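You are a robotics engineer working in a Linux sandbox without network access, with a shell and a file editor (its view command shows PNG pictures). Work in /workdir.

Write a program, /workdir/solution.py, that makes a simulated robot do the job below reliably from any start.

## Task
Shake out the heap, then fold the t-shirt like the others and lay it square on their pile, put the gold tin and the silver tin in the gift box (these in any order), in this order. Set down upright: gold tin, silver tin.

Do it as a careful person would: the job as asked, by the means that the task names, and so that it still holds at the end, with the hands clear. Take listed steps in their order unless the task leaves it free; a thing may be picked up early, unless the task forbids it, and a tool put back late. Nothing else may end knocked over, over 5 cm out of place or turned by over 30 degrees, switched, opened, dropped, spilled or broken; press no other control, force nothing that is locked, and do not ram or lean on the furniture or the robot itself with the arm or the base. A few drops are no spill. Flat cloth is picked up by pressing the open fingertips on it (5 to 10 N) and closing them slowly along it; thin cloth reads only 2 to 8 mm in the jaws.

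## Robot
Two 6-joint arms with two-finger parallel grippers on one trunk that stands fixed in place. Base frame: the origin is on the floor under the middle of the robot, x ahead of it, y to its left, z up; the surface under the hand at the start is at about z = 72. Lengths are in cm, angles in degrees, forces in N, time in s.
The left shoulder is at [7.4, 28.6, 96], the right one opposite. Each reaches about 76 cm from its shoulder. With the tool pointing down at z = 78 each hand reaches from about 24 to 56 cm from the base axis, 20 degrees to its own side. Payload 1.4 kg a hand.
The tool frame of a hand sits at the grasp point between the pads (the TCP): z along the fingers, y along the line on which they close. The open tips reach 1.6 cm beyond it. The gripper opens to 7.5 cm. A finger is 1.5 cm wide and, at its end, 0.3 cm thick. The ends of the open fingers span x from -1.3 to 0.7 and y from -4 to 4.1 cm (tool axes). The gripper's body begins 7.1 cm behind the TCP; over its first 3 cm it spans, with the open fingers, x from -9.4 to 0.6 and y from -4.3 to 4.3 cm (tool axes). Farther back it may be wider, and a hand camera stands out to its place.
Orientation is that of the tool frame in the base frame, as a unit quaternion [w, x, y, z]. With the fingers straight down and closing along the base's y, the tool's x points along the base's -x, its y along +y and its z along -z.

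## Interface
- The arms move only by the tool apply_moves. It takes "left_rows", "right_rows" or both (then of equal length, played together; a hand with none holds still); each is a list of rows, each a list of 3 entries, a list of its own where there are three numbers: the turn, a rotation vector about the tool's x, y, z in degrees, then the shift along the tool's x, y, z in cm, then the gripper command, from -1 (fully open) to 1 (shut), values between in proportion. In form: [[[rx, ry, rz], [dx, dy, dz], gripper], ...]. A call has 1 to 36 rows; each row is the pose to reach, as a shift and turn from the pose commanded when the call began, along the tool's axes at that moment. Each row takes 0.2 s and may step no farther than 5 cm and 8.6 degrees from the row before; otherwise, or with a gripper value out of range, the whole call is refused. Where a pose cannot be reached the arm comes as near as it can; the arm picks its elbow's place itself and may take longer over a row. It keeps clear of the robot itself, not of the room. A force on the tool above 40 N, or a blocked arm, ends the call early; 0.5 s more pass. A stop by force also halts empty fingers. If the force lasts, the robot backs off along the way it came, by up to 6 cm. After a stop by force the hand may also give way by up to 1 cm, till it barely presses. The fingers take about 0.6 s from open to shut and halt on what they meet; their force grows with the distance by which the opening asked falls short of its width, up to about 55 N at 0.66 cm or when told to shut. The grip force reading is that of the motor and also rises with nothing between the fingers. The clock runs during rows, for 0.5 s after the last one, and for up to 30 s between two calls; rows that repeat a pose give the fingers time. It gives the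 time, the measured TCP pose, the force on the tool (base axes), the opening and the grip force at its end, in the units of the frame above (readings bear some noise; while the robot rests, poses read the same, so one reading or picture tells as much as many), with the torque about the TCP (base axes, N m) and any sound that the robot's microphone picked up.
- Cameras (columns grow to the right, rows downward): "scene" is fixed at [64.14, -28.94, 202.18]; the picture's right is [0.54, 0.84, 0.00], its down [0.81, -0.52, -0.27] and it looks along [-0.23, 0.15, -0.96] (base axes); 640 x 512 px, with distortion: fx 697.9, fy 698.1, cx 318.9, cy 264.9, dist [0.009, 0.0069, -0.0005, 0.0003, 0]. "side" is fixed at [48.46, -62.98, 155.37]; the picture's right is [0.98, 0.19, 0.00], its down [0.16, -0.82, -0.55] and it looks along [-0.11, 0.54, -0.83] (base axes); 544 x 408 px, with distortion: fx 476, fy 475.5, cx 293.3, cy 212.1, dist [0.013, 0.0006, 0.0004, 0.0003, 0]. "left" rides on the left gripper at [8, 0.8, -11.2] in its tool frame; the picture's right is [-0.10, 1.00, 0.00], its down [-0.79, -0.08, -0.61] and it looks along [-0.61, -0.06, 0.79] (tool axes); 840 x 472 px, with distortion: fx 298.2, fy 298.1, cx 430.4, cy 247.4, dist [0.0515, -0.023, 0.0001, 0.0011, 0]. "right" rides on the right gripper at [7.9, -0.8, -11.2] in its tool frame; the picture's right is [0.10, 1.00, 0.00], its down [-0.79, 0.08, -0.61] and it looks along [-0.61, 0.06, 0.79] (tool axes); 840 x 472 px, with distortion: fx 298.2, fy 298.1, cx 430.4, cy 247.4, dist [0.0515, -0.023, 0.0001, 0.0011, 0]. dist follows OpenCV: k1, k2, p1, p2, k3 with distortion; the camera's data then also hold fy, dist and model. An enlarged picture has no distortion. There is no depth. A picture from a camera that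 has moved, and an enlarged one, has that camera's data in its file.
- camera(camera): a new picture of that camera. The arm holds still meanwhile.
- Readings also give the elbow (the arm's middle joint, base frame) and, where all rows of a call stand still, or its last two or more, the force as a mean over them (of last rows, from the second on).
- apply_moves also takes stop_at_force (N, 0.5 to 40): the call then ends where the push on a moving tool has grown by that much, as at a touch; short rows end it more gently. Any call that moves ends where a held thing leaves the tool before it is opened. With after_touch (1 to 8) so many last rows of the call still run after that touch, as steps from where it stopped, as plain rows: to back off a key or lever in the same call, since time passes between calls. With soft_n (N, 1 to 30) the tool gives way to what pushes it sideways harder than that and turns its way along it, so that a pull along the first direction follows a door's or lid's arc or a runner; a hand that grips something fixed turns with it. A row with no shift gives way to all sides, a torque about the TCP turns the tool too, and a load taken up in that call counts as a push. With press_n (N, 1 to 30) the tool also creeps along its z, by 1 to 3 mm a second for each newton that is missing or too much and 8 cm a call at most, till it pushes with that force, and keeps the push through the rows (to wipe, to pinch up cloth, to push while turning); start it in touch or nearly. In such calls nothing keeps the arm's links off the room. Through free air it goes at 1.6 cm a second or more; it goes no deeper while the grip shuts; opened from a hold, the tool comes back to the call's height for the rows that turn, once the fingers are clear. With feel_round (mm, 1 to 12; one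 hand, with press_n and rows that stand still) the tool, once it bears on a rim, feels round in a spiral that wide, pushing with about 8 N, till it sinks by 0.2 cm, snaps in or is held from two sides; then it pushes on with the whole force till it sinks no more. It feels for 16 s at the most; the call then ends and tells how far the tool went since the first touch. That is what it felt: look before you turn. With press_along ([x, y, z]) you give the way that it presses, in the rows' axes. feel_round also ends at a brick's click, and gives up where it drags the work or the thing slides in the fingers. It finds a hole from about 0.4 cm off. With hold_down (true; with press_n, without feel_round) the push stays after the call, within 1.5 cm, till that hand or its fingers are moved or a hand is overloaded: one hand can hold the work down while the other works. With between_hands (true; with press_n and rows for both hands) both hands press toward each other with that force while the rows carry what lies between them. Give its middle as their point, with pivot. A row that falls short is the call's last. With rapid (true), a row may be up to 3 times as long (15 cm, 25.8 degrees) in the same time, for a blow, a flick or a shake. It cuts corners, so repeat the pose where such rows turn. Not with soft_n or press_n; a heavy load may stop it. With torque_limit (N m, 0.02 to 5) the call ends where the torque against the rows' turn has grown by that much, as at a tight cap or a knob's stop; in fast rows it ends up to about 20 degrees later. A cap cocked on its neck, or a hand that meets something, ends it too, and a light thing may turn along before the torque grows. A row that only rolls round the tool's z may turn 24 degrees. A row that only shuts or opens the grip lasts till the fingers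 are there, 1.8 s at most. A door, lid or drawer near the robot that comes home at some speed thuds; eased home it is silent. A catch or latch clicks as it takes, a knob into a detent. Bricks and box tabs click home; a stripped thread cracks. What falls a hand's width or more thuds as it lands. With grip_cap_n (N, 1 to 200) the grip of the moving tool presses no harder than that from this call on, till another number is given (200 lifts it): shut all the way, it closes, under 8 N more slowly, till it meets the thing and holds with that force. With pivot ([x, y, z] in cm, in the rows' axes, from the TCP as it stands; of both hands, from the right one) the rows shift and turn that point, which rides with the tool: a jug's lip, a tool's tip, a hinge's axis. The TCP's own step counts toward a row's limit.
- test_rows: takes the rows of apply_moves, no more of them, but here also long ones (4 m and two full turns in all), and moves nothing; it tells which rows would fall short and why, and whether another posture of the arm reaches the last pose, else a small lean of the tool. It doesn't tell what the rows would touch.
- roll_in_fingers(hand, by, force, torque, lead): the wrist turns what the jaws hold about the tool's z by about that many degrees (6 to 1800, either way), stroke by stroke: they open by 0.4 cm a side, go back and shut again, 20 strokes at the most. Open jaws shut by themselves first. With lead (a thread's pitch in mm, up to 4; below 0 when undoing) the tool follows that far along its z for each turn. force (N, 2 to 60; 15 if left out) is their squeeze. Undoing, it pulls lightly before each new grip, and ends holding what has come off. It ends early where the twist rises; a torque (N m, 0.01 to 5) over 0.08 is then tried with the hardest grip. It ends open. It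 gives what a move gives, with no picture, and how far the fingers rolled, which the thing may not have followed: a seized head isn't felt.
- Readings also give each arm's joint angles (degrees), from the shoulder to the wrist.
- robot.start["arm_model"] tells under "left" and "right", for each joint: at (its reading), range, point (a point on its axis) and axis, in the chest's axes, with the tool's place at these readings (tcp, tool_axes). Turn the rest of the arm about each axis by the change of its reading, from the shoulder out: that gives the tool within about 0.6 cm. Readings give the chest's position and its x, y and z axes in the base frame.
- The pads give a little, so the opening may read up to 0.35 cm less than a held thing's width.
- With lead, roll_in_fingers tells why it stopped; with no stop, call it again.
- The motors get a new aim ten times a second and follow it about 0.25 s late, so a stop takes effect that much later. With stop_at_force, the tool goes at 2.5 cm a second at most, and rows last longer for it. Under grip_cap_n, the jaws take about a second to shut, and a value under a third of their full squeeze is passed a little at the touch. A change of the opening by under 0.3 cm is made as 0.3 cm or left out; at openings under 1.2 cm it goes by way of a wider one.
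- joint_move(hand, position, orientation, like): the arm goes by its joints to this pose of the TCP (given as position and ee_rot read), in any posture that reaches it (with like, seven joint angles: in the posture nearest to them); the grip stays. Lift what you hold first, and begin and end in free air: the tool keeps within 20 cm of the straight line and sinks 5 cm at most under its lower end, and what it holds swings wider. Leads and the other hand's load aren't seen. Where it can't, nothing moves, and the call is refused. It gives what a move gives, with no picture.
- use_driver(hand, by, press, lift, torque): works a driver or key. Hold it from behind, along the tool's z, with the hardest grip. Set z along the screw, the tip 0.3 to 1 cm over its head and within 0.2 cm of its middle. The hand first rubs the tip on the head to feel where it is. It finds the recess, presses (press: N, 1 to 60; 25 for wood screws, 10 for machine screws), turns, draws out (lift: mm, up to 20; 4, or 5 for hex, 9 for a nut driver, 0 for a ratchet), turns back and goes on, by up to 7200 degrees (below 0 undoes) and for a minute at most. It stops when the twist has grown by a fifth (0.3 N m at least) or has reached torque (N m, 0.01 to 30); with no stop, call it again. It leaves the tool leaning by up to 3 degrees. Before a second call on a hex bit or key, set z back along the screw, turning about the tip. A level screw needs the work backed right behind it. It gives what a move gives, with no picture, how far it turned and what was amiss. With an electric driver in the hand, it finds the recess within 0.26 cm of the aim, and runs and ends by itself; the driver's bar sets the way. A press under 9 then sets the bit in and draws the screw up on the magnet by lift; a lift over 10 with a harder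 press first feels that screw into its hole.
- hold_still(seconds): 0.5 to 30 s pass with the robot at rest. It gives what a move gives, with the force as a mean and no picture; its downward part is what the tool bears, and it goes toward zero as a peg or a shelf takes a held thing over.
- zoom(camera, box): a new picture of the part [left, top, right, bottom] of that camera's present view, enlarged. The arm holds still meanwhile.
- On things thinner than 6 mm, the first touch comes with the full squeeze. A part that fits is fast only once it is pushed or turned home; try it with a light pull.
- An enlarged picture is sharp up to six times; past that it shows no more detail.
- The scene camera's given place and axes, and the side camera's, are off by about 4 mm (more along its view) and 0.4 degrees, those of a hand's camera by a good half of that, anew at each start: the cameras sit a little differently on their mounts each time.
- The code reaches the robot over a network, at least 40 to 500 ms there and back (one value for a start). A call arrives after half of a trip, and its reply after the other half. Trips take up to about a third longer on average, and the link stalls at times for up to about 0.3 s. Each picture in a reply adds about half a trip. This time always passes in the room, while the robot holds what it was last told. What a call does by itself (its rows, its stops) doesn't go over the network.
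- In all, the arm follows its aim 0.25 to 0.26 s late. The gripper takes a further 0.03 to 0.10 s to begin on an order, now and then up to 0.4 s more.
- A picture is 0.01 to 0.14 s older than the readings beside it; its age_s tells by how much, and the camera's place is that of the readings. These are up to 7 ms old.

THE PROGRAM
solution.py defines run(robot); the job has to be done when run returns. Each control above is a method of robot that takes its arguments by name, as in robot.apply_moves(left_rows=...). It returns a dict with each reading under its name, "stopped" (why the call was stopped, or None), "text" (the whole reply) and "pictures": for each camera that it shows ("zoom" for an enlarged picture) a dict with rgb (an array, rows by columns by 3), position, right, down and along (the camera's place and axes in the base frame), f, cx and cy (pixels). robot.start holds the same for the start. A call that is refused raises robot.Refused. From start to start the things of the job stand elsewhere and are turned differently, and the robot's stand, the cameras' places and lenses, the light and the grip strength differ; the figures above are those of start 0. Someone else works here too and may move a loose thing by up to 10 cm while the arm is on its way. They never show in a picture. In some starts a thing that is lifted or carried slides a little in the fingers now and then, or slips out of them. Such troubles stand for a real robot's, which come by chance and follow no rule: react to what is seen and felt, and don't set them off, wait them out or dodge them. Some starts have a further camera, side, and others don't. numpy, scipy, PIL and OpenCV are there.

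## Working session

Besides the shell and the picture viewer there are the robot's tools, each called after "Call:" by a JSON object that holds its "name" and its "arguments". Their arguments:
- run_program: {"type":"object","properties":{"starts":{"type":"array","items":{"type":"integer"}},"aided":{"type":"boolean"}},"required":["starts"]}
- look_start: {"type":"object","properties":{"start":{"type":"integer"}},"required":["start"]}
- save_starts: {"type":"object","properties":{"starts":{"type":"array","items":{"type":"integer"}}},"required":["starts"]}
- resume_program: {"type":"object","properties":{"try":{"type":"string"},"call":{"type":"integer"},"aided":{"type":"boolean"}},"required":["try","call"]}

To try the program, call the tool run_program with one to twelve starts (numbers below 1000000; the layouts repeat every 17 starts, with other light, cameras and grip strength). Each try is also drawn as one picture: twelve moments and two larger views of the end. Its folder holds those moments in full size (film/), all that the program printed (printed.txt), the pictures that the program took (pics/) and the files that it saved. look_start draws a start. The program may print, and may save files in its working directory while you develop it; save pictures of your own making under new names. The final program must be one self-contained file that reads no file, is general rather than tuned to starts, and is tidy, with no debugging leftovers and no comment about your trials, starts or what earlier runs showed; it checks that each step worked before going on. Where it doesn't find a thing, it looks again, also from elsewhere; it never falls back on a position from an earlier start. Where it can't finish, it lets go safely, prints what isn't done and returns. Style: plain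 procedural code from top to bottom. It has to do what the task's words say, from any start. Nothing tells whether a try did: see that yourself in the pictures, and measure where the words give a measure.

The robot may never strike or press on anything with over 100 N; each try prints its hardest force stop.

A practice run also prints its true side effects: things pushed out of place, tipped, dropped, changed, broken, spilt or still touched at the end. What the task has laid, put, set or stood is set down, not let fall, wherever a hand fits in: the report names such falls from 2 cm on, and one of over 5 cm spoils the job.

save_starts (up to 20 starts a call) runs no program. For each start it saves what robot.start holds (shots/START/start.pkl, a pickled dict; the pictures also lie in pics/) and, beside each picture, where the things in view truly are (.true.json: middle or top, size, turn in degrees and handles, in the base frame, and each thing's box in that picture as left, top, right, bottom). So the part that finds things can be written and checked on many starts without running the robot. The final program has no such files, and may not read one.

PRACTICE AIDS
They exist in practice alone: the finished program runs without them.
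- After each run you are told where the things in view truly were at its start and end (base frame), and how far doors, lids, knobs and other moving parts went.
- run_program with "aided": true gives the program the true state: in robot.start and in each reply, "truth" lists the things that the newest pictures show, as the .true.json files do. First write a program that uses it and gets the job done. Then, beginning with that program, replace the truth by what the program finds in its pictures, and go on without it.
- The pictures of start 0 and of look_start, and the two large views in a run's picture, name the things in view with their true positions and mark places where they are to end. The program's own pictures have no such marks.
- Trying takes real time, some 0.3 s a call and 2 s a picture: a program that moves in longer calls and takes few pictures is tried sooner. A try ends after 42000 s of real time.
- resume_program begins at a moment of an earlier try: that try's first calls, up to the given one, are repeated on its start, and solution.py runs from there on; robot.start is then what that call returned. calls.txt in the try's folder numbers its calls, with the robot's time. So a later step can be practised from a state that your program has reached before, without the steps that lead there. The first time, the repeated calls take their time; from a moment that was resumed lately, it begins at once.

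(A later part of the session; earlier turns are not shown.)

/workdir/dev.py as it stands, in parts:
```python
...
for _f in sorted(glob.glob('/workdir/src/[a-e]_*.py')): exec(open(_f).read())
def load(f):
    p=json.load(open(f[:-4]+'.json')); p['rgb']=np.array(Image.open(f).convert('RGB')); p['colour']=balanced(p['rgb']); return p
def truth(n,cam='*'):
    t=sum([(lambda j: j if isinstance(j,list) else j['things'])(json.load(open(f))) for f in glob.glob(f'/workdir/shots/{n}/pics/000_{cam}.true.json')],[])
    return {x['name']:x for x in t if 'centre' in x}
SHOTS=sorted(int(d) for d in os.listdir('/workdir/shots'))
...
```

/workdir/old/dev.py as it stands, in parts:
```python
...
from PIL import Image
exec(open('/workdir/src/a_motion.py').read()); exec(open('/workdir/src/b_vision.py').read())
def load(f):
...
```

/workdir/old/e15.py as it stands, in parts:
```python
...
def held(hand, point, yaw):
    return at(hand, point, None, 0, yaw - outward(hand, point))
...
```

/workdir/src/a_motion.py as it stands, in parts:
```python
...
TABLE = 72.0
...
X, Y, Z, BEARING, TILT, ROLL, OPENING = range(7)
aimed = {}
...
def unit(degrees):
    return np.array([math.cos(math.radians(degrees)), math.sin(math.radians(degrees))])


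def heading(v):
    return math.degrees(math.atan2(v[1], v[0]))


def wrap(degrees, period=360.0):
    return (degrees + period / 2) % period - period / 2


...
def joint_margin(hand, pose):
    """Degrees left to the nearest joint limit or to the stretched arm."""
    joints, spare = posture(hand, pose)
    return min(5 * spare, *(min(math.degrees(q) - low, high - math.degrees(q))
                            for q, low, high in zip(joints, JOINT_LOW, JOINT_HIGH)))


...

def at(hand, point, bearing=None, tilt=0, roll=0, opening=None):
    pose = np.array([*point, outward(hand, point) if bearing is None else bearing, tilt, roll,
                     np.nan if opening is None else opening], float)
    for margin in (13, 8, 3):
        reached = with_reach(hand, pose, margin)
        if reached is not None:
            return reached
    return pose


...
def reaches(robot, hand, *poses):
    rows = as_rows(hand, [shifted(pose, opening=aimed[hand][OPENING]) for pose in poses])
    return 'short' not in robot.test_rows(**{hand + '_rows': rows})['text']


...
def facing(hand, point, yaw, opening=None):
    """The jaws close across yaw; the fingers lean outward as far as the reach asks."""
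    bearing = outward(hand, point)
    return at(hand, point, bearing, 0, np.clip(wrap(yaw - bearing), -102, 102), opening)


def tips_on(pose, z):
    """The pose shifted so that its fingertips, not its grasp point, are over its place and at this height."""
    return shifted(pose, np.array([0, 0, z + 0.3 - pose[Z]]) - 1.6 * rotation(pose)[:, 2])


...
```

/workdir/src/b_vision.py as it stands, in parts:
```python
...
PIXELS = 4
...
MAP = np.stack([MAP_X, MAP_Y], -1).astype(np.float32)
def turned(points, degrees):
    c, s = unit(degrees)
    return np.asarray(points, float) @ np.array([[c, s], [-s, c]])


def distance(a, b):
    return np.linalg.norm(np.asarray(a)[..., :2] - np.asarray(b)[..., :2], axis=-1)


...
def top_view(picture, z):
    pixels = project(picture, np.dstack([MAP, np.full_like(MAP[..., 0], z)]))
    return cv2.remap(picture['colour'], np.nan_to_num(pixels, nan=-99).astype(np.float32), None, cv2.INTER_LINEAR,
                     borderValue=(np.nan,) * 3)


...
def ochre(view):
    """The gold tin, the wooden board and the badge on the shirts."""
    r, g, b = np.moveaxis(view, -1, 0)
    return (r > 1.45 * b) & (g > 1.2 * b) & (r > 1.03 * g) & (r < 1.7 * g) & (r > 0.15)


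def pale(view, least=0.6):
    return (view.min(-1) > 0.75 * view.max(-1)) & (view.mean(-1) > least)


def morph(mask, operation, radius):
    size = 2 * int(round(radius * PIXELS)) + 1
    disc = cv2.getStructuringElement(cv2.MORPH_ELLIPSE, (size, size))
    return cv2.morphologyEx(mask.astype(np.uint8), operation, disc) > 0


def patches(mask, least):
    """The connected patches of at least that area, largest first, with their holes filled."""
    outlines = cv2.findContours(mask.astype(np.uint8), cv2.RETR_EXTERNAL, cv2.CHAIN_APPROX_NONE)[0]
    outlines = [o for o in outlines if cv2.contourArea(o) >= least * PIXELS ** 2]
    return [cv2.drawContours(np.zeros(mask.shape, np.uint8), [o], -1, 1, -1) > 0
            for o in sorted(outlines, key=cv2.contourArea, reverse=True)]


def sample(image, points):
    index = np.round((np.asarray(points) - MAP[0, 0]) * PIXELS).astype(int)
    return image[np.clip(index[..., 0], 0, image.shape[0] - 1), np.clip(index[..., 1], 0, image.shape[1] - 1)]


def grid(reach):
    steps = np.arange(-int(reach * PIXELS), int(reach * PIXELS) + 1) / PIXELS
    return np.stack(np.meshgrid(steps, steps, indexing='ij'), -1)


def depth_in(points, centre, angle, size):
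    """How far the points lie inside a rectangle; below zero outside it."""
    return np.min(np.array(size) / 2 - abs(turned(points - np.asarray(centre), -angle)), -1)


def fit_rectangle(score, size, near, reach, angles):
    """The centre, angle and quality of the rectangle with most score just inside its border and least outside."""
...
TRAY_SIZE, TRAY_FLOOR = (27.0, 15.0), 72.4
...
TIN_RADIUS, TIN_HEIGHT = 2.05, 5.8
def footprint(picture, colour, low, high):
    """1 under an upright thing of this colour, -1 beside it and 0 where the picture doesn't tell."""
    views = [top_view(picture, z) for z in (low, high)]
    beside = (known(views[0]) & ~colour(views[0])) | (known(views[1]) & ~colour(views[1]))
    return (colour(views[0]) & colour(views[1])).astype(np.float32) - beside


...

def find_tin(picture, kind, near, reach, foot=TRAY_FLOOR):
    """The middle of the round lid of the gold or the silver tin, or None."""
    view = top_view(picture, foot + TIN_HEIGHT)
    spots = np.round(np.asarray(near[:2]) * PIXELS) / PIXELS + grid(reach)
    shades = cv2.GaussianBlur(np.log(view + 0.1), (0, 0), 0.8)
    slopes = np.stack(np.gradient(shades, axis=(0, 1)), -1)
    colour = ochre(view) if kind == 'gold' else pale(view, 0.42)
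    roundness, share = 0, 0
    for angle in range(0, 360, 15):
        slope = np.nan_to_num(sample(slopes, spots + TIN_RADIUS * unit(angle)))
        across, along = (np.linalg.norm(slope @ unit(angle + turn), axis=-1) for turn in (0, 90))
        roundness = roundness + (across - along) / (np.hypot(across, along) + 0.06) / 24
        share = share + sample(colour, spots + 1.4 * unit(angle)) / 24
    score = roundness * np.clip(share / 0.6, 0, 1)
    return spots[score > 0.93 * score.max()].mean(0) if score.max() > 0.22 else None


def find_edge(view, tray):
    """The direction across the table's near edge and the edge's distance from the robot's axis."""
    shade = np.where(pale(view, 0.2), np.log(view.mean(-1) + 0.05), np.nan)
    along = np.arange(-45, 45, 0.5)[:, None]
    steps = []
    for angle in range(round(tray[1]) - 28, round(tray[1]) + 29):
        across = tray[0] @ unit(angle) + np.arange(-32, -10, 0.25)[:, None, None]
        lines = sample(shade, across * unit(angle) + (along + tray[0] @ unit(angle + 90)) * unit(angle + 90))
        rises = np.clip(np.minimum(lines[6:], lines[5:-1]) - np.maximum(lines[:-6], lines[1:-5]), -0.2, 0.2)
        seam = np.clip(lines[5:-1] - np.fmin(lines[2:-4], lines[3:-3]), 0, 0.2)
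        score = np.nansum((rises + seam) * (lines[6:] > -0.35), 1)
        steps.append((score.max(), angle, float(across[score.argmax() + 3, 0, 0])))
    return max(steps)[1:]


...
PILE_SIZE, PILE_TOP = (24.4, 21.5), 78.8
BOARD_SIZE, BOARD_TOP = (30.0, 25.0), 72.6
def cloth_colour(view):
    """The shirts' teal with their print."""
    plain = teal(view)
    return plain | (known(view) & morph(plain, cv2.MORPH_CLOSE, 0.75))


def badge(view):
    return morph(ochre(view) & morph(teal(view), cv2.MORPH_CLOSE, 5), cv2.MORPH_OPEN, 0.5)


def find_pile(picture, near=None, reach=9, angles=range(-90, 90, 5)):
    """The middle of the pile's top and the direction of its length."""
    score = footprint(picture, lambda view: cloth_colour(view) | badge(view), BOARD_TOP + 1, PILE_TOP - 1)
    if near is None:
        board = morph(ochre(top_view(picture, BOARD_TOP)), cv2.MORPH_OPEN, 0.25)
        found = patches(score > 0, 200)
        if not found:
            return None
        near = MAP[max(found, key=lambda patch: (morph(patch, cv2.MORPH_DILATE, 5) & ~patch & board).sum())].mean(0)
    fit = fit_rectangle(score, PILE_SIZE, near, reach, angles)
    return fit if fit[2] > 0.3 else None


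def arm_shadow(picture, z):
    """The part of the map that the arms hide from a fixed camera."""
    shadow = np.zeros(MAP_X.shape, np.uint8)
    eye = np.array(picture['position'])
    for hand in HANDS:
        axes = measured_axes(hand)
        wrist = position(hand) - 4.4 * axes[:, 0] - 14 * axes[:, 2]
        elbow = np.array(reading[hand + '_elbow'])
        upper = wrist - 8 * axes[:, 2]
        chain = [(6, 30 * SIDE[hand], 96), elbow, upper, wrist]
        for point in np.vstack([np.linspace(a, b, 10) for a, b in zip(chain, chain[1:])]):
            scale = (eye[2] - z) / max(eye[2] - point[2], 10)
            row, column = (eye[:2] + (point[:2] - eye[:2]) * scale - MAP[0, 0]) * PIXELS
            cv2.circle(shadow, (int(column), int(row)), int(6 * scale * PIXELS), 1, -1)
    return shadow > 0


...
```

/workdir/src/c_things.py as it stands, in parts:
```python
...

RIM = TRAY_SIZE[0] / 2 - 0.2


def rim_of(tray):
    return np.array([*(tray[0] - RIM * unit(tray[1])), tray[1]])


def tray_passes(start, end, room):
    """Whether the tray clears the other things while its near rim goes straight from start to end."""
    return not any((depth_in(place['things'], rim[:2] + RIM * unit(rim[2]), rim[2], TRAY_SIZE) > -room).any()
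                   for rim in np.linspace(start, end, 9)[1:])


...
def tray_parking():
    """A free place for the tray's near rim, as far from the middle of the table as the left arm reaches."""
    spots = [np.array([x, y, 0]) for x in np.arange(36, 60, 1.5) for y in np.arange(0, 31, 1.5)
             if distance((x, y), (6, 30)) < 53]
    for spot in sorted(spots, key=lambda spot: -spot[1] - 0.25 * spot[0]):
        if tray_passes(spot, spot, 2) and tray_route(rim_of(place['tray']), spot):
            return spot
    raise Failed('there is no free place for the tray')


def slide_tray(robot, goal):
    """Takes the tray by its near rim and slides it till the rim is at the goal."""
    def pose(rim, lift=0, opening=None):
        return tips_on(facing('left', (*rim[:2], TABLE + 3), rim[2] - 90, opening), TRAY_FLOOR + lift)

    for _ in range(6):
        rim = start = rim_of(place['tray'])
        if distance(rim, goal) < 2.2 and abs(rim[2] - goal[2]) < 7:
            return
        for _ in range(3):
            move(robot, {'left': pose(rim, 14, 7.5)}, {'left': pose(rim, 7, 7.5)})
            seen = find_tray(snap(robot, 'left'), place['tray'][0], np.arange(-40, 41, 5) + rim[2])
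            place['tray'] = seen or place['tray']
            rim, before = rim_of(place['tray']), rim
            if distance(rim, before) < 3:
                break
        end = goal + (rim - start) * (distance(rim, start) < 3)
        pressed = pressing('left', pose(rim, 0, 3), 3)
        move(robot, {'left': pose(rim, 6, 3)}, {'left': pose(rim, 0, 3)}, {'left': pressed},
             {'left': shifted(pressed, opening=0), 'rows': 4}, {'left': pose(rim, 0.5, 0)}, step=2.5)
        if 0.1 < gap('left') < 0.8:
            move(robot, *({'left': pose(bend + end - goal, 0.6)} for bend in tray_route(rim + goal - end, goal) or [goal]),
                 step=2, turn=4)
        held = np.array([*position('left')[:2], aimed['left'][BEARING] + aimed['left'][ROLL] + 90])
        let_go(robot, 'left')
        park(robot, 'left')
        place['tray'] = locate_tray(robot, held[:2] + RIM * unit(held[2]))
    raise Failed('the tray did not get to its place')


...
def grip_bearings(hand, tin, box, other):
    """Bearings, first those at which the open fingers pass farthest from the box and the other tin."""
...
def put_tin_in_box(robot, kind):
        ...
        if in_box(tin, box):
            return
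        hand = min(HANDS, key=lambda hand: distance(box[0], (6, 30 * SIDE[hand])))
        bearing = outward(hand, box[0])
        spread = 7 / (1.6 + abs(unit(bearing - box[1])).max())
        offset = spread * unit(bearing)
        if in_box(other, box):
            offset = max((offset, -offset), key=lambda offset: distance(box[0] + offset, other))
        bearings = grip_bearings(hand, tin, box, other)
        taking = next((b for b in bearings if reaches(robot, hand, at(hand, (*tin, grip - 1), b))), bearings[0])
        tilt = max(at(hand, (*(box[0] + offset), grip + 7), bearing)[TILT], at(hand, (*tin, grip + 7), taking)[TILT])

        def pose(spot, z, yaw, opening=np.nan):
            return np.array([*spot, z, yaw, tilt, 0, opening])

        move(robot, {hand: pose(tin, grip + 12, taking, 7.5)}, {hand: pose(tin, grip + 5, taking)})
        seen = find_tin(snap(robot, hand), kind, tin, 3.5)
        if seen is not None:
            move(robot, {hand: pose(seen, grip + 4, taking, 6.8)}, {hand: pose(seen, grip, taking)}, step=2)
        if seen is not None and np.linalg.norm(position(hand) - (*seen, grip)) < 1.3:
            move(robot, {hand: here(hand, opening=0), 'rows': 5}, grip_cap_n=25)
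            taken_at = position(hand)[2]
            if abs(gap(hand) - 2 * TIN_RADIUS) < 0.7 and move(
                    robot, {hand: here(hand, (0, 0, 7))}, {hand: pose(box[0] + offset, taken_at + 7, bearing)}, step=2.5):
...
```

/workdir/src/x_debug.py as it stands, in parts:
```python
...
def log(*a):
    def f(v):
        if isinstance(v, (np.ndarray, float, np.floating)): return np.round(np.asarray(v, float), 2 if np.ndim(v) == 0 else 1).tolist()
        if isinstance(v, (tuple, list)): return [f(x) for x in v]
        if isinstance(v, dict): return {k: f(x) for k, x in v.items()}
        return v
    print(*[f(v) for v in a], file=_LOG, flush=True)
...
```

View /workdir/tmp/m.png

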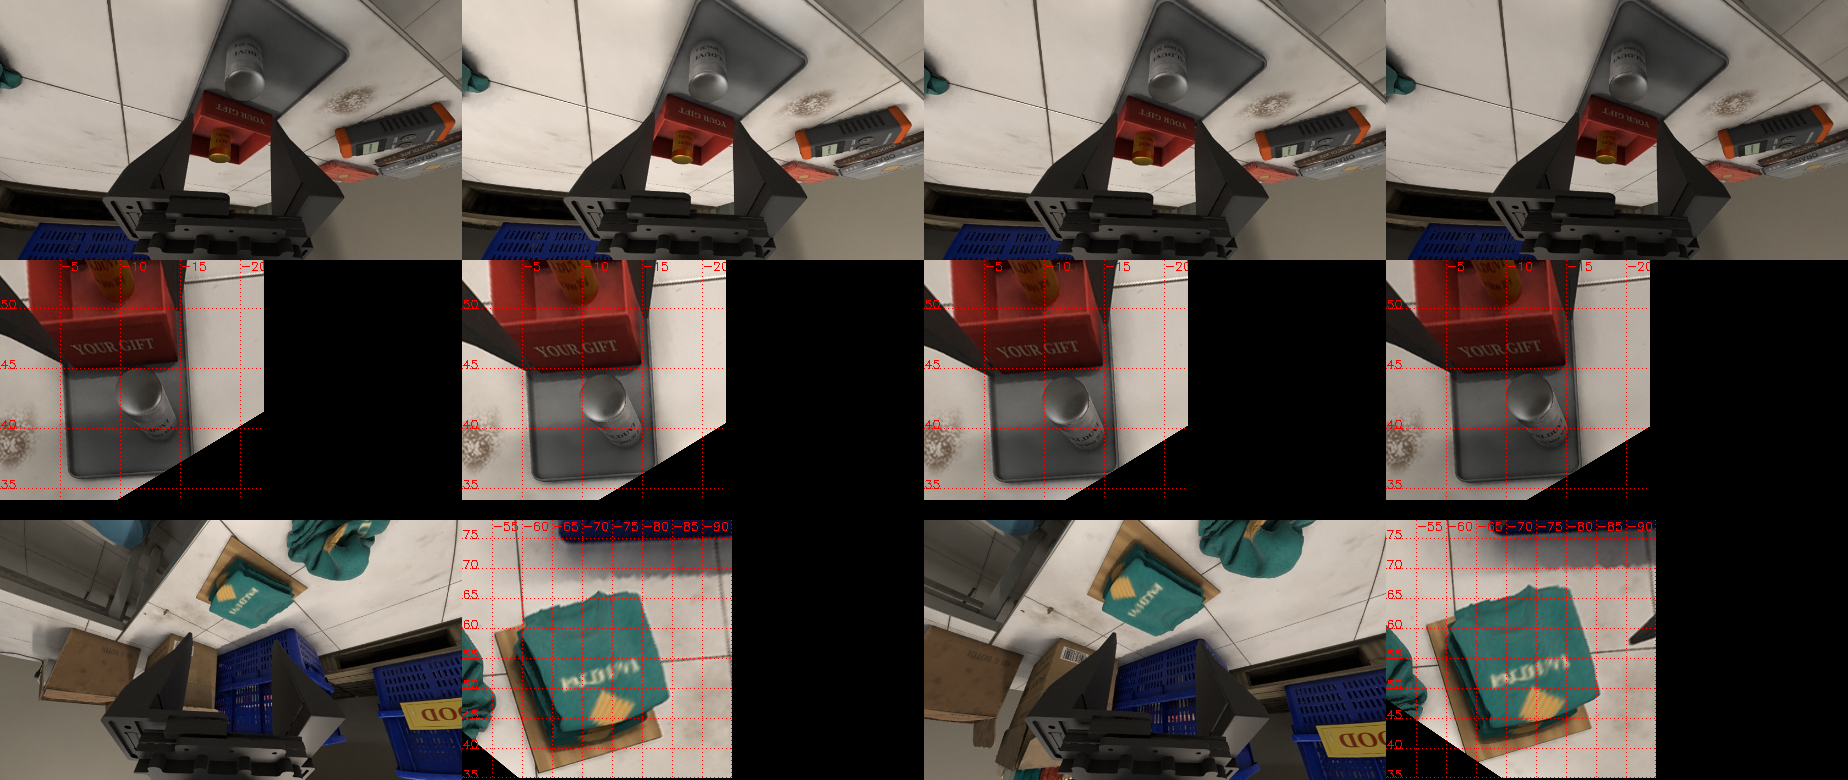

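```bash
cd /workdir && python3 - <<'E'
s=open('src/a_motion.py').read()
s=s.replace('''def at(hand, point, bearing=None, tilt=0, roll=0, opening=None):
''','''def at(hand, point, bearing=None, tilt=0, roll=0, opening=None):
    """A pose within reach; close to the trunk the fingers lean back so that the wrist clears it."""
    if tilt == 0 and abs(point[1]) < 40:
        tilt = np.interp(point[0], (25, 31), (-12, 0))
''')
open('src/a_motion.py','w').write(s)

s=open('src/b_vision.py').read()
a=s.index('def find_tin'); b=s.index('def find_edge')
s=s[:a]+'''def find_tin(picture, kind, near, reach):
    """The middle of the gold or the silver tin, from the outline of its lid, sides and foot, or None."""
    eye, lid = np.array(picture['position']), TRAY_FLOOR + TIN_HEIGHT
    view = top_view(picture, lid)
    slopes = np.stack(np.gradient(cv2.GaussianBlur(np.log(view + 0.1), (0, 0), 0.6), axis=(0, 1)), -1)
    spots = np.round(np.asarray(near[:2]) * PIXELS) / PIXELS + grid(reach)

    def edge(angle, depth):
        points = eye[:2] + (spots + TIN_RADIUS * unit(angle) - eye[:2]) * (eye[2] - lid) / (eye[2] - lid + depth)
        slope = np.nan_to_num(sample(slopes, points))
        across, along = (np.linalg.norm(slope @ unit(angle + turn), axis=-1) for turn in (0, 90))
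        return (across - along) / (np.hypot(across, along) + 0.05)

    outline = [(angle, 0) for angle in range(0, 360, 15)]
    if eye[2] < lid + 30:
        front = heading(eye[:2] - near[:2])
        outline += [(front + side * 80, depth) for side in (1, -1) for depth in (1, 2, 3, 4, 5)]
        outline += [(front + angle, TIN_HEIGHT) for angle in range(-75, 76, 15)]
    colour = ochre(view) if kind == 'gold' else pale(view, 0.15 if eye[2] < lid + 30 else 0.42)
    share = np.mean([sample(colour, spots + 1.4 * unit(angle)) for angle in range(0, 360, 30)], 0)
    score = np.mean([edge(*point) for point in outline], 0) * np.clip(share / 0.6, 0, 1)
    log('tin', kind, score.max())
    return spots[score > 0.95 * score.max()].mean(0) if score.max() > 0.22 else None


'''+s[b:]
a=s.index('def find_pile'); b=s.index('def arm_shadow')
s=s[:a]+'''def find_pile(picture, near=None):
    """The middle of the pile and the direction from its badge to its collar, or None."""
    score = footprint(picture, lambda view: cloth_colour(view) | badge(view), BOARD_TOP + 1, PILE_TOP - 1)
    if near is None:
        board = morph(ochre(top_view(picture, BOARD_TOP)), cv2.MORPH_OPEN, 0.25)
        found = patches(score > 0, 200)
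        if not found:
            return None
        near = MAP[max(found, key=lambda patch: (morph(patch, cv2.MORPH_DILATE, 5) & ~patch & board).sum())].mean(0)
    centre, angle, quality = fit_rectangle(score, (23, 23), near, 9, range(-45, 45, 5))
    mark = badge(top_view(picture, PILE_TOP)) & (depth_in(MAP, centre, angle, (23, 23)) > 0)
    if quality < 0.2 or mark.sum() < 4 * PIXELS ** 2:
        return None
    upward = heading(centre - MAP[mark].mean(0))
    return fit_rectangle(score, PILE_SIZE, centre, 3, upward + wrap(angle - upward, 90) + np.arange(-5, 6, 5))


'''+s[b:]
open('src/b_vision.py','w').write(s)

s=open('src/c_things.py').read()
s=s.replace('''RIM = TRAY_SIZE[0] / 2 - 0.2


def rim_of(tray):
    return np.array([*(tray[0] - RIM * unit(tray[1])), tray[1]])
''','''RIM = (3.2 - TRAY_SIZE[0] / 2, TRAY_SIZE[1] / 2 - 0.2)


def rim_of(tray):
    """The place on the left rim where the tray is held, and the tray's direction."""
    return np.array([*(tray[0] + turned(RIM, tray[1])), tray[1]])
''').replace("rim[:2] + RIM * unit(rim[2])","rim[:2] - turned(RIM, rim[2])").replace("held[:2] + RIM * unit(held[2])","held[:2] - turned(RIM, held[2])")
s=s.replace("near rim","rim").replace("np.arange(36, 60, 1.5) for y in np.arange(0, 31, 1.5)\n             if distance((x, y), (6, 30)) < 53]","np.arange(40, 63, 1.5) for y in np.arange(8, 38, 1.5)\n             if distance((x, y), (6, 30)) < 56]")
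s=s.replace("tray_passes(spot, spot, 2)","tray_passes(spot, spot, 2.5)")
s=s.replace("tips_on(facing('left', (*rim[:2], TABLE + 3), rim[2] - 90, opening), TRAY_FLOOR + lift)","tips_on(at('left', (*rim[:2], TABLE + 3), rim[2], opening=opening), TRAY_FLOOR + lift)")
s=s.replace("aimed['left'][BEARING] + aimed['left'][ROLL] + 90])","aimed['left'][BEARING] + aimed['left'][ROLL]])")
s=s.replace("pose(rim, 14, 7.5)}, {'left': pose(rim, 7, 7.5)","pose(rim, 14, 7.5)}, {'left': pose(rim, 8, 7.5)").replace("pose(rim, 6, 3)","pose(rim, 7.5, 2.6), 'rows': 3").replace("pose(rim, 0, 3)","pose(rim, 0, 2.6)")
s=s.replace('''        bearings = grip_bearings(hand, tin, box, other)
        taking = next((b for b in bearings if reaches(robot, hand, at(hand, (*tin, grip - 1), b))), bearings[0])
        tilt = max(at(hand, (*(box[0] + offset), grip + 7), bearing)[TILT], at(hand, (*tin, grip + 7), taking)[TILT])

        def pose(spot, z, yaw, opening=np.nan):
            return np.array([*spot, z, yaw, tilt, 0, opening])

''','''        tilt = max(0, *(at(hand, (*spot, grip + 7))[TILT] for spot in (tin, box[0] + offset)))

        def pose(spot, z, yaw, opening=np.nan):
            return np.array([*spot, z, yaw, tilt, 0, opening])

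        bearings = [b for b in grip_bearings(hand, tin, box, other) if joint_margin(hand, pose(tin, grip + 5, b)) > 6]
        taking = next((b for b in bearings if reaches(robot, hand, pose(tin - (0.5, 0), grip - 0.5, b))), bearing)
''')
open('src/c_things.py','w').write(s)
E
sed -i 's/^def load(f):/def log(*a): LOGS.append(a)\nLOGS=[]\ndef dump(*a,**k): pass\ndef load(f):/' dev.py
cat > tmp/t.py <<'E'
exec(open('dev.py').read())
for f in ('082','089','096','103'):
    p=load(f'/workdir/runs/031_start11/pics/{f}_right.png'); print(find_tin(p,'silver',np.array([43,-12.]),3.5),LOGS[-1])
print(find_tin(p,'silver',np.array([38,-6.]),2.5),LOGS[-1])
for n in (1,2,9,11,16):
    fs=sorted(glob.glob(f'runs/031_start{n}/pics/*right.png'))[1:(6 if n==16 else 3)]
    print(n,[find_pile(load(f)) for f in fs])
bad=0
for n in SHOTS:
    T=truth(n); p=load(f'shots/{n}/pics/000_scene.png')
    if 'gift tray' not in T: continue
    for k in ('gold','silver'):
        g=find_tin(p,k,np.array(T['gift tray']['centre']),22)
        if k+' tin' in T and (g is None or distance(g,T[k+' tin']['centre'])>1.5 or LOGS[-1][2]<0.35): print(n,k,g,LOGS[-1])
E
python3 tmp/t.py
```

```text
[ 43.  -11.5] ('tin', 'silver', np.float64(0.35170519719356247))
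[ 43.  -11.5] ('tin', 'silver', np.float64(0.3757157175043619))
[ 42.75 -11.5 ] ('tin', 'silver', np.float64(0.3526153047811119))
[ 42.75  -11.875] ('tin', 'silver', np.float64(0.32374249261084836))
None ('tin', 'silver', np.float64(0.21917033084940887))
1 [(array([ 45. , -70.5]), -4.999999999999997, 0.40699508786201477), (array([ 44.5 , -70.75]), -4.999999999999998, 0.4154137372970581)]
2 [None, (array([ 44.75, -58.75]), -23.5, 0.5251908302307129)]
9 [(array([ 42.5, -71.5]), -19.999999999999996, 0.5737884640693665), (array([ 42.25, -71.75]), -18.5, 0.6324870586395264)]
11 [(array([ 53.5 , -72.75]), 15.999999999999996, 0.4089788496494293), (array([ 54.5 , -73.75]), 16.0, 0.40889155864715576)]
16 [None, None, None, (array([-15.  , -76.75]), -35.0, 0.4626680016517639), (array([-15.75, -77.  ]), -30.0, 0.5904965400695801)]
8 gold [36.125 -4.   ] ('tin', 'gold', np.float64(0.7411460708597662))
8 silver [ 36.91666667 -11.33333333] ('tin', 'silver', np.float64(0.8143818763479267))
26 gold [29.    8.25] ('tin', 'gold', np.float64(0.3106691795516333))
```

```bash
cd /workdir && ls && cat mk.sh && wc -l src/* && cat src/a_motion.py
```

```text
__pycache__
coll.py
dev.py
dry.py
e1.py
e2.py
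e3.py
e4.py
kin.py
mk.sh
old
pics
pm.py
runs
shots
solution.py
src
start0
tl.py
tmp
tools_mont.py
vm.py
xlib.py
#!/bin/bash
cat src/[a-e]_*.py src/x_debug.py "$@" > solution.py && python3 -m py_compile solution.py
  259 src/a_motion.py
  265 src/b_vision.py
  186 src/c_things.py
   17 src/t1.py
   24 src/t2.py
   67 src/x_debug.py
  818 total
import math

import cv2
import numpy as np
from scipy.spatial.transform import Rotation

TABLE = 72.0
HANDS = ('left', 'right')
SIDE = {'left': 1, 'right': -1}
OTHER = {'left': 'right', 'right': 'left'}
JOINT_LOW = (-148, -88, 2, -88, 2, -118)
JOINT_HIGH = (173, 118, 175, 88, 178, 118)
UPPER_ARM, FOREARM = 26.4, 25.22
JOINT_STIFFNESS = np.array([8000, 8000, 1000])  # shoulder, elbow, wrist in N cm per radian

# A hand's pose is [x, y, z, bearing, tilt, roll, opening]: the fingers lean by
# tilt from straight down toward the bearing; with roll 0 the jaws close level.
X, Y, Z, BEARING, TILT, ROLL, OPENING = range(7)
aimed = {}
reading = {}
place = {}


class Failed(Exception):
    pass


# ---------------------------------------------------------------- geometry

def unit(degrees):
    return np.array([math.cos(math.radians(degrees)), math.sin(math.radians(degrees))])


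def heading(v):
    return math.degrees(math.atan2(v[1], v[0]))


def wrap(degrees, period=360.0):
    return (degrees + period / 2) % period - period / 2


def tool_axes(bearing, tilt, roll):
    cb, sb, ct, st, cr, sr = (f(math.radians(a)) for a in (bearing, tilt, roll) for f in (math.cos, math.sin))
    x, y = (-ct * cb, -ct * sb, -st), (-sb, cb, 0.0)
    return ([cr * a - sr * b for a, b in zip(x, y)], [cr * b + sr * a for a, b in zip(x, y)],
            [st * cb, st * sb, -ct])


def rotation(pose):
    return np.array(tool_axes(*pose[BEARING:OPENING])).T


def posture(hand, pose):
    """The joint angles at a pose in radians, and the cm left to the stretched arm."""
    side = SIDE[hand]
    x, _, z = tool_axes(*pose[BEARING:OPENING])
    wrist = [pose[i] - 4.4 * x[i] - 16.63 * z[i] - o for i, o in enumerate((6, 30 * side, 96))]
    swing = math.atan2(wrist[1], wrist[0])
    c, s = math.cos(swing), math.sin(swing)
    sideways = math.asin(max(-1, min(1, c * z[1] - s * z[0])))
    pitch = math.atan2(-z[2], c * z[0] + s * z[1])
    pitch += 2 * math.pi * (pitch < -math.pi / 2)
    out = math.hypot(wrist[0], wrist[1]) - 7.4 * math.cos(pitch) - 2
    up = wrist[2] + 7.4 * math.sin(pitch)
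    spare = UPPER_ARM + FOREARM - math.hypot(out, up)
    span = min(max(math.hypot(out, up), 2.0), UPPER_ARM + FOREARM - 1e-6)
    shoulder = math.atan2(out, up) - math.acos((UPPER_ARM ** 2 + span ** 2 - FOREARM ** 2) / (2 * UPPER_ARM * span))
    elbow = math.pi + 0.24 - math.acos((UPPER_ARM ** 2 + FOREARM ** 2 - span ** 2) / (2 * UPPER_ARM * FOREARM))
    x0 = (-math.sin(pitch) * c, -math.sin(pitch) * s, -math.cos(pitch))
    y0 = (z[1] * x0[2] - z[2] * x0[1], z[2] * x0[0] - z[0] * x0[2], z[0] * x0[1] - z[1] * x0[0])
    roll = math.atan2(sum(a * b for a, b in zip(x, y0)), sum(a * b for a, b in zip(x, x0)))
    return (-side * swing, shoulder, elbow, pitch - shoulder - elbow + math.pi / 2,
            math.pi / 2 + side * sideways, -side * roll), spare


def joint_margin(hand, pose):
    """Degrees left to the nearest joint limit or to the stretched arm."""
    joints, spare = posture(hand, pose)
    return min(5 * spare, *(min(math.degrees(q) - low, high - math.degrees(q))
                            for q, low, high in zip(joints, JOINT_LOW, JOINT_HIGH)))


def pressing(hand, pose, force):
    """The pose to command so that the soft arm stays at this one and presses down with that force."""
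    (swing, shoulder, elbow, wrist, _, _), _ = posture(hand, pose)
    along = unit(-SIDE[hand] * math.degrees(swing))
    tcp = np.array([(pose[:2] - (6, 30 * SIDE[hand])) @ along, pose[Z]])
    joints = np.cumsum([(2, 96), UPPER_ARM * np.array([math.sin(shoulder), math.cos(shoulder)]),
                        FOREARM * np.array([math.sin(shoulder + elbow - 0.24), math.cos(shoulder + elbow - 0.24)])], 0)
    arms = tcp - joints
    turns = force * arms[:, 0] / JOINT_STIFFNESS
    command = shifted(pose, (*(along * (turns @ arms[:, 1])), -turns @ arms[:, 0]))
    command[TILT] -= math.degrees(turns.sum())
    return command


def outward(hand, point):
    return heading((point[0] - 6, point[1] - 30 * SIDE[hand]))


def with_reach(hand, pose, margin=6):
    """The pose with the nearest tilt that the arm reaches, or None."""
    trial = [float(v) for v in pose]
    for change in range(0, 111, 2):
        for tilt in (pose[TILT] + change, pose[TILT] - change):
            trial[TILT] = tilt
            if -10 <= tilt <= 110 and joint_margin(hand, trial) > margin:
                return np.array(trial)
    return None


def at(hand, point, bearing=None, tilt=0, roll=0, opening=None):
    """A pose within reach; close to the trunk the fingers lean back so that the wrist clears it."""
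    if tilt == 0 and abs(point[1]) < 40:
        tilt = np.interp(point[0], (25, 31), (-12, 0))
    pose = np.array([*point, outward(hand, point) if bearing is None else bearing, tilt, roll,
                     np.nan if opening is None else opening], float)
    for margin in (13, 8, 3):
        reached = with_reach(hand, pose, margin)
        if reached is not None:
            return reached
    return pose


def shifted(pose, by=(0, 0, 0), opening=None):
    pose = np.array(pose, float)
    pose[:3] += by
    if opening is not None:
        pose[OPENING] = opening
    return pose


# ------------------------------------------------------------------ motion

def position(hand):
    return np.array(reading[hand + '_position'], float)


def gap(hand):
    return reading[hand + '_grip_width']


def measured_axes(hand):
    w, x, y, z = reading[hand + '_ee_rot']
    return Rotation.from_quat([x, y, z, w]).as_matrix()


def take_measured_pose(hand):
    axes = measured_axes(hand)
    tilt = math.degrees(math.acos(np.clip(-axes[2, 2], -1, 1)))
    bearing = heading(axes[:2, 2])
    plain = np.array(tool_axes(bearing, tilt, 0))
    roll = math.degrees(math.atan2(-axes[:, 0] @ plain[1], axes[:, 0] @ plain[0]))
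    if tilt < 4:
        bearing, tilt, roll = heading(-axes[:2, 0]), 0, 0
    opening = aimed[hand][OPENING] if hand in aimed else gap(hand)
    aimed[hand] = np.array([*position(hand), bearing, tilt, roll, opening])


def as_rows(hand, poses):
    base = rotation(aimed[hand]).T
    return [[Rotation.from_matrix(base @ rotation(p)).as_rotvec(degrees=True).tolist(),
             (base @ (p[:3] - aimed[hand][:3])).tolist(), float(np.clip(1 - p[OPENING] / 3.75, -1, 1))] for p in poses]


def reaches(robot, hand, *poses):
    rows = as_rows(hand, [shifted(pose, opening=aimed[hand][OPENING]) for pose in poses])
    return 'short' not in robot.test_rows(**{hand + '_rows': rows})['text']


def play(robot, rows, **options):
    """Plays one pose a row for each hand; False if the rows were cut short."""
    count = len(next(iter(rows.values())))
    for first in range(0, count, 36):
        arguments = {}
        for hand, poses in rows.items():
            arguments[hand + '_rows'] = as_rows(hand, poses[first:first + 36])
            aimed[hand] = poses[first:first + 36][-1].copy()
        reading.update(robot.apply_moves(**arguments, **options))
        leeway = 3 if 'out of reach' in reading['text'] else 9
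        astray = any(np.linalg.norm(position(hand) - aimed[hand][:3]) > leeway for hand in rows)
        if reading['stopped'] or astray:
            for hand in rows:
                turning = astray or np.abs(rows[hand][first] - aimed[hand])[BEARING:OPENING].max() > 1
                if turning:
                    take_measured_pose(hand)
                aimed[hand][:3] = position(hand)
            return False
    return True


def plan(legs, step, turn):
    """Rows along straight legs, each a dict of poses, with the tilt kept within reach."""
    hands = [hand for hand in HANDS if any(hand in leg for leg in legs)]
    now = {hand: aimed[hand] for hand in hands}
    rows = {hand: [] for hand in hands}
    for leg in legs:
        goal = {hand: np.where(np.isnan(leg.get(hand, now[hand])), now[hand], leg.get(hand, now[hand]))
                for hand in hands}
        parts = 1 + int(max(np.abs((goal[h] - now[h])[:OPENING] / [3, 3, 3, 8, 8, 8]).max() for h in hands))
        tracks, effort = {}, np.zeros(parts)
        for hand in hands:
            track = np.linspace(now[hand], goal[hand], parts + 1)
            for pose in track[1:]:
                reached = with_reach(hand, pose, 3 if pose[Z] < TABLE + 12 else 9)
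                if reached is not None:
                    pose[TILT] = reached[TILT]
            turns = Rotation.from_matrix([rotation(pose) for pose in track])
            effort = np.maximum(effort, np.maximum(np.linalg.norm(np.diff(track[:, :3], axis=0), axis=1) / step,
                                                   np.degrees((turns[:-1].inv() * turns[1:]).magnitude()) / turn))
            tracks[hand] = track
        effort = np.concatenate([[0], np.cumsum(effort + 1e-6)])
        moments = np.linspace(0, effort[-1], max(int(math.ceil(effort[-1])), leg.get('rows', 1)) + 1)[1:]
        for hand in hands:
            rows[hand] += list(np.stack([np.interp(moments, effort, column) for column in tracks[hand].T], 1))
            now[hand] = tracks[hand][-1]
    return rows


def move(robot, *legs, step=4.7, turn=7.9, **options):
    """Moves along the legs from where the hands are read to be, which takes out the arms' sag."""
    for hand in HANDS:
        if any(hand in leg for leg in legs):
            aimed[hand][:3] = position(hand)
    return play(robot, plan(legs, step, turn), **options)


def go(robot, *legs, **options):
    if not move(robot, *legs, **options):
        raise Failed('a move was cut short')


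def here(hand, by=(0, 0, 0), opening=None):
    return shifted([*position(hand), *aimed[hand][BEARING:]], by, opening)


def parked(hand, opening=None):
    return at(hand, (26, 42, 100) if hand == 'left' else (22, -54, 100), opening=opening)


def park(robot, *hands):
    lifts = {hand: here(hand, (0, 0, max(0, 88 - position(hand)[2]))) for hand in hands}
    move(robot, lifts, {hand: parked(hand) for hand in hands})


def facing(hand, point, yaw, opening=None):
    """The jaws close across yaw; the fingers lean outward as far as the reach asks."""
    bearing = outward(hand, point)
    return at(hand, point, bearing, 0, np.clip(wrap(yaw - bearing), -102, 102), opening)


def tips_on(pose, z):
    """The pose shifted so that its fingertips, not its grasp point, are over its place and at this height."""
    return shifted(pose, np.array([0, 0, z + 0.3 - pose[Z]]) - 1.6 * rotation(pose)[:, 2])


def let_go(robot, *hands, opening=3):
    move(robot, {hand: here(hand, (0, 0, 0.3), opening) for hand in hands})
    move(robot, {hand: here(hand, (0, 0, 10)) for hand in hands})
```

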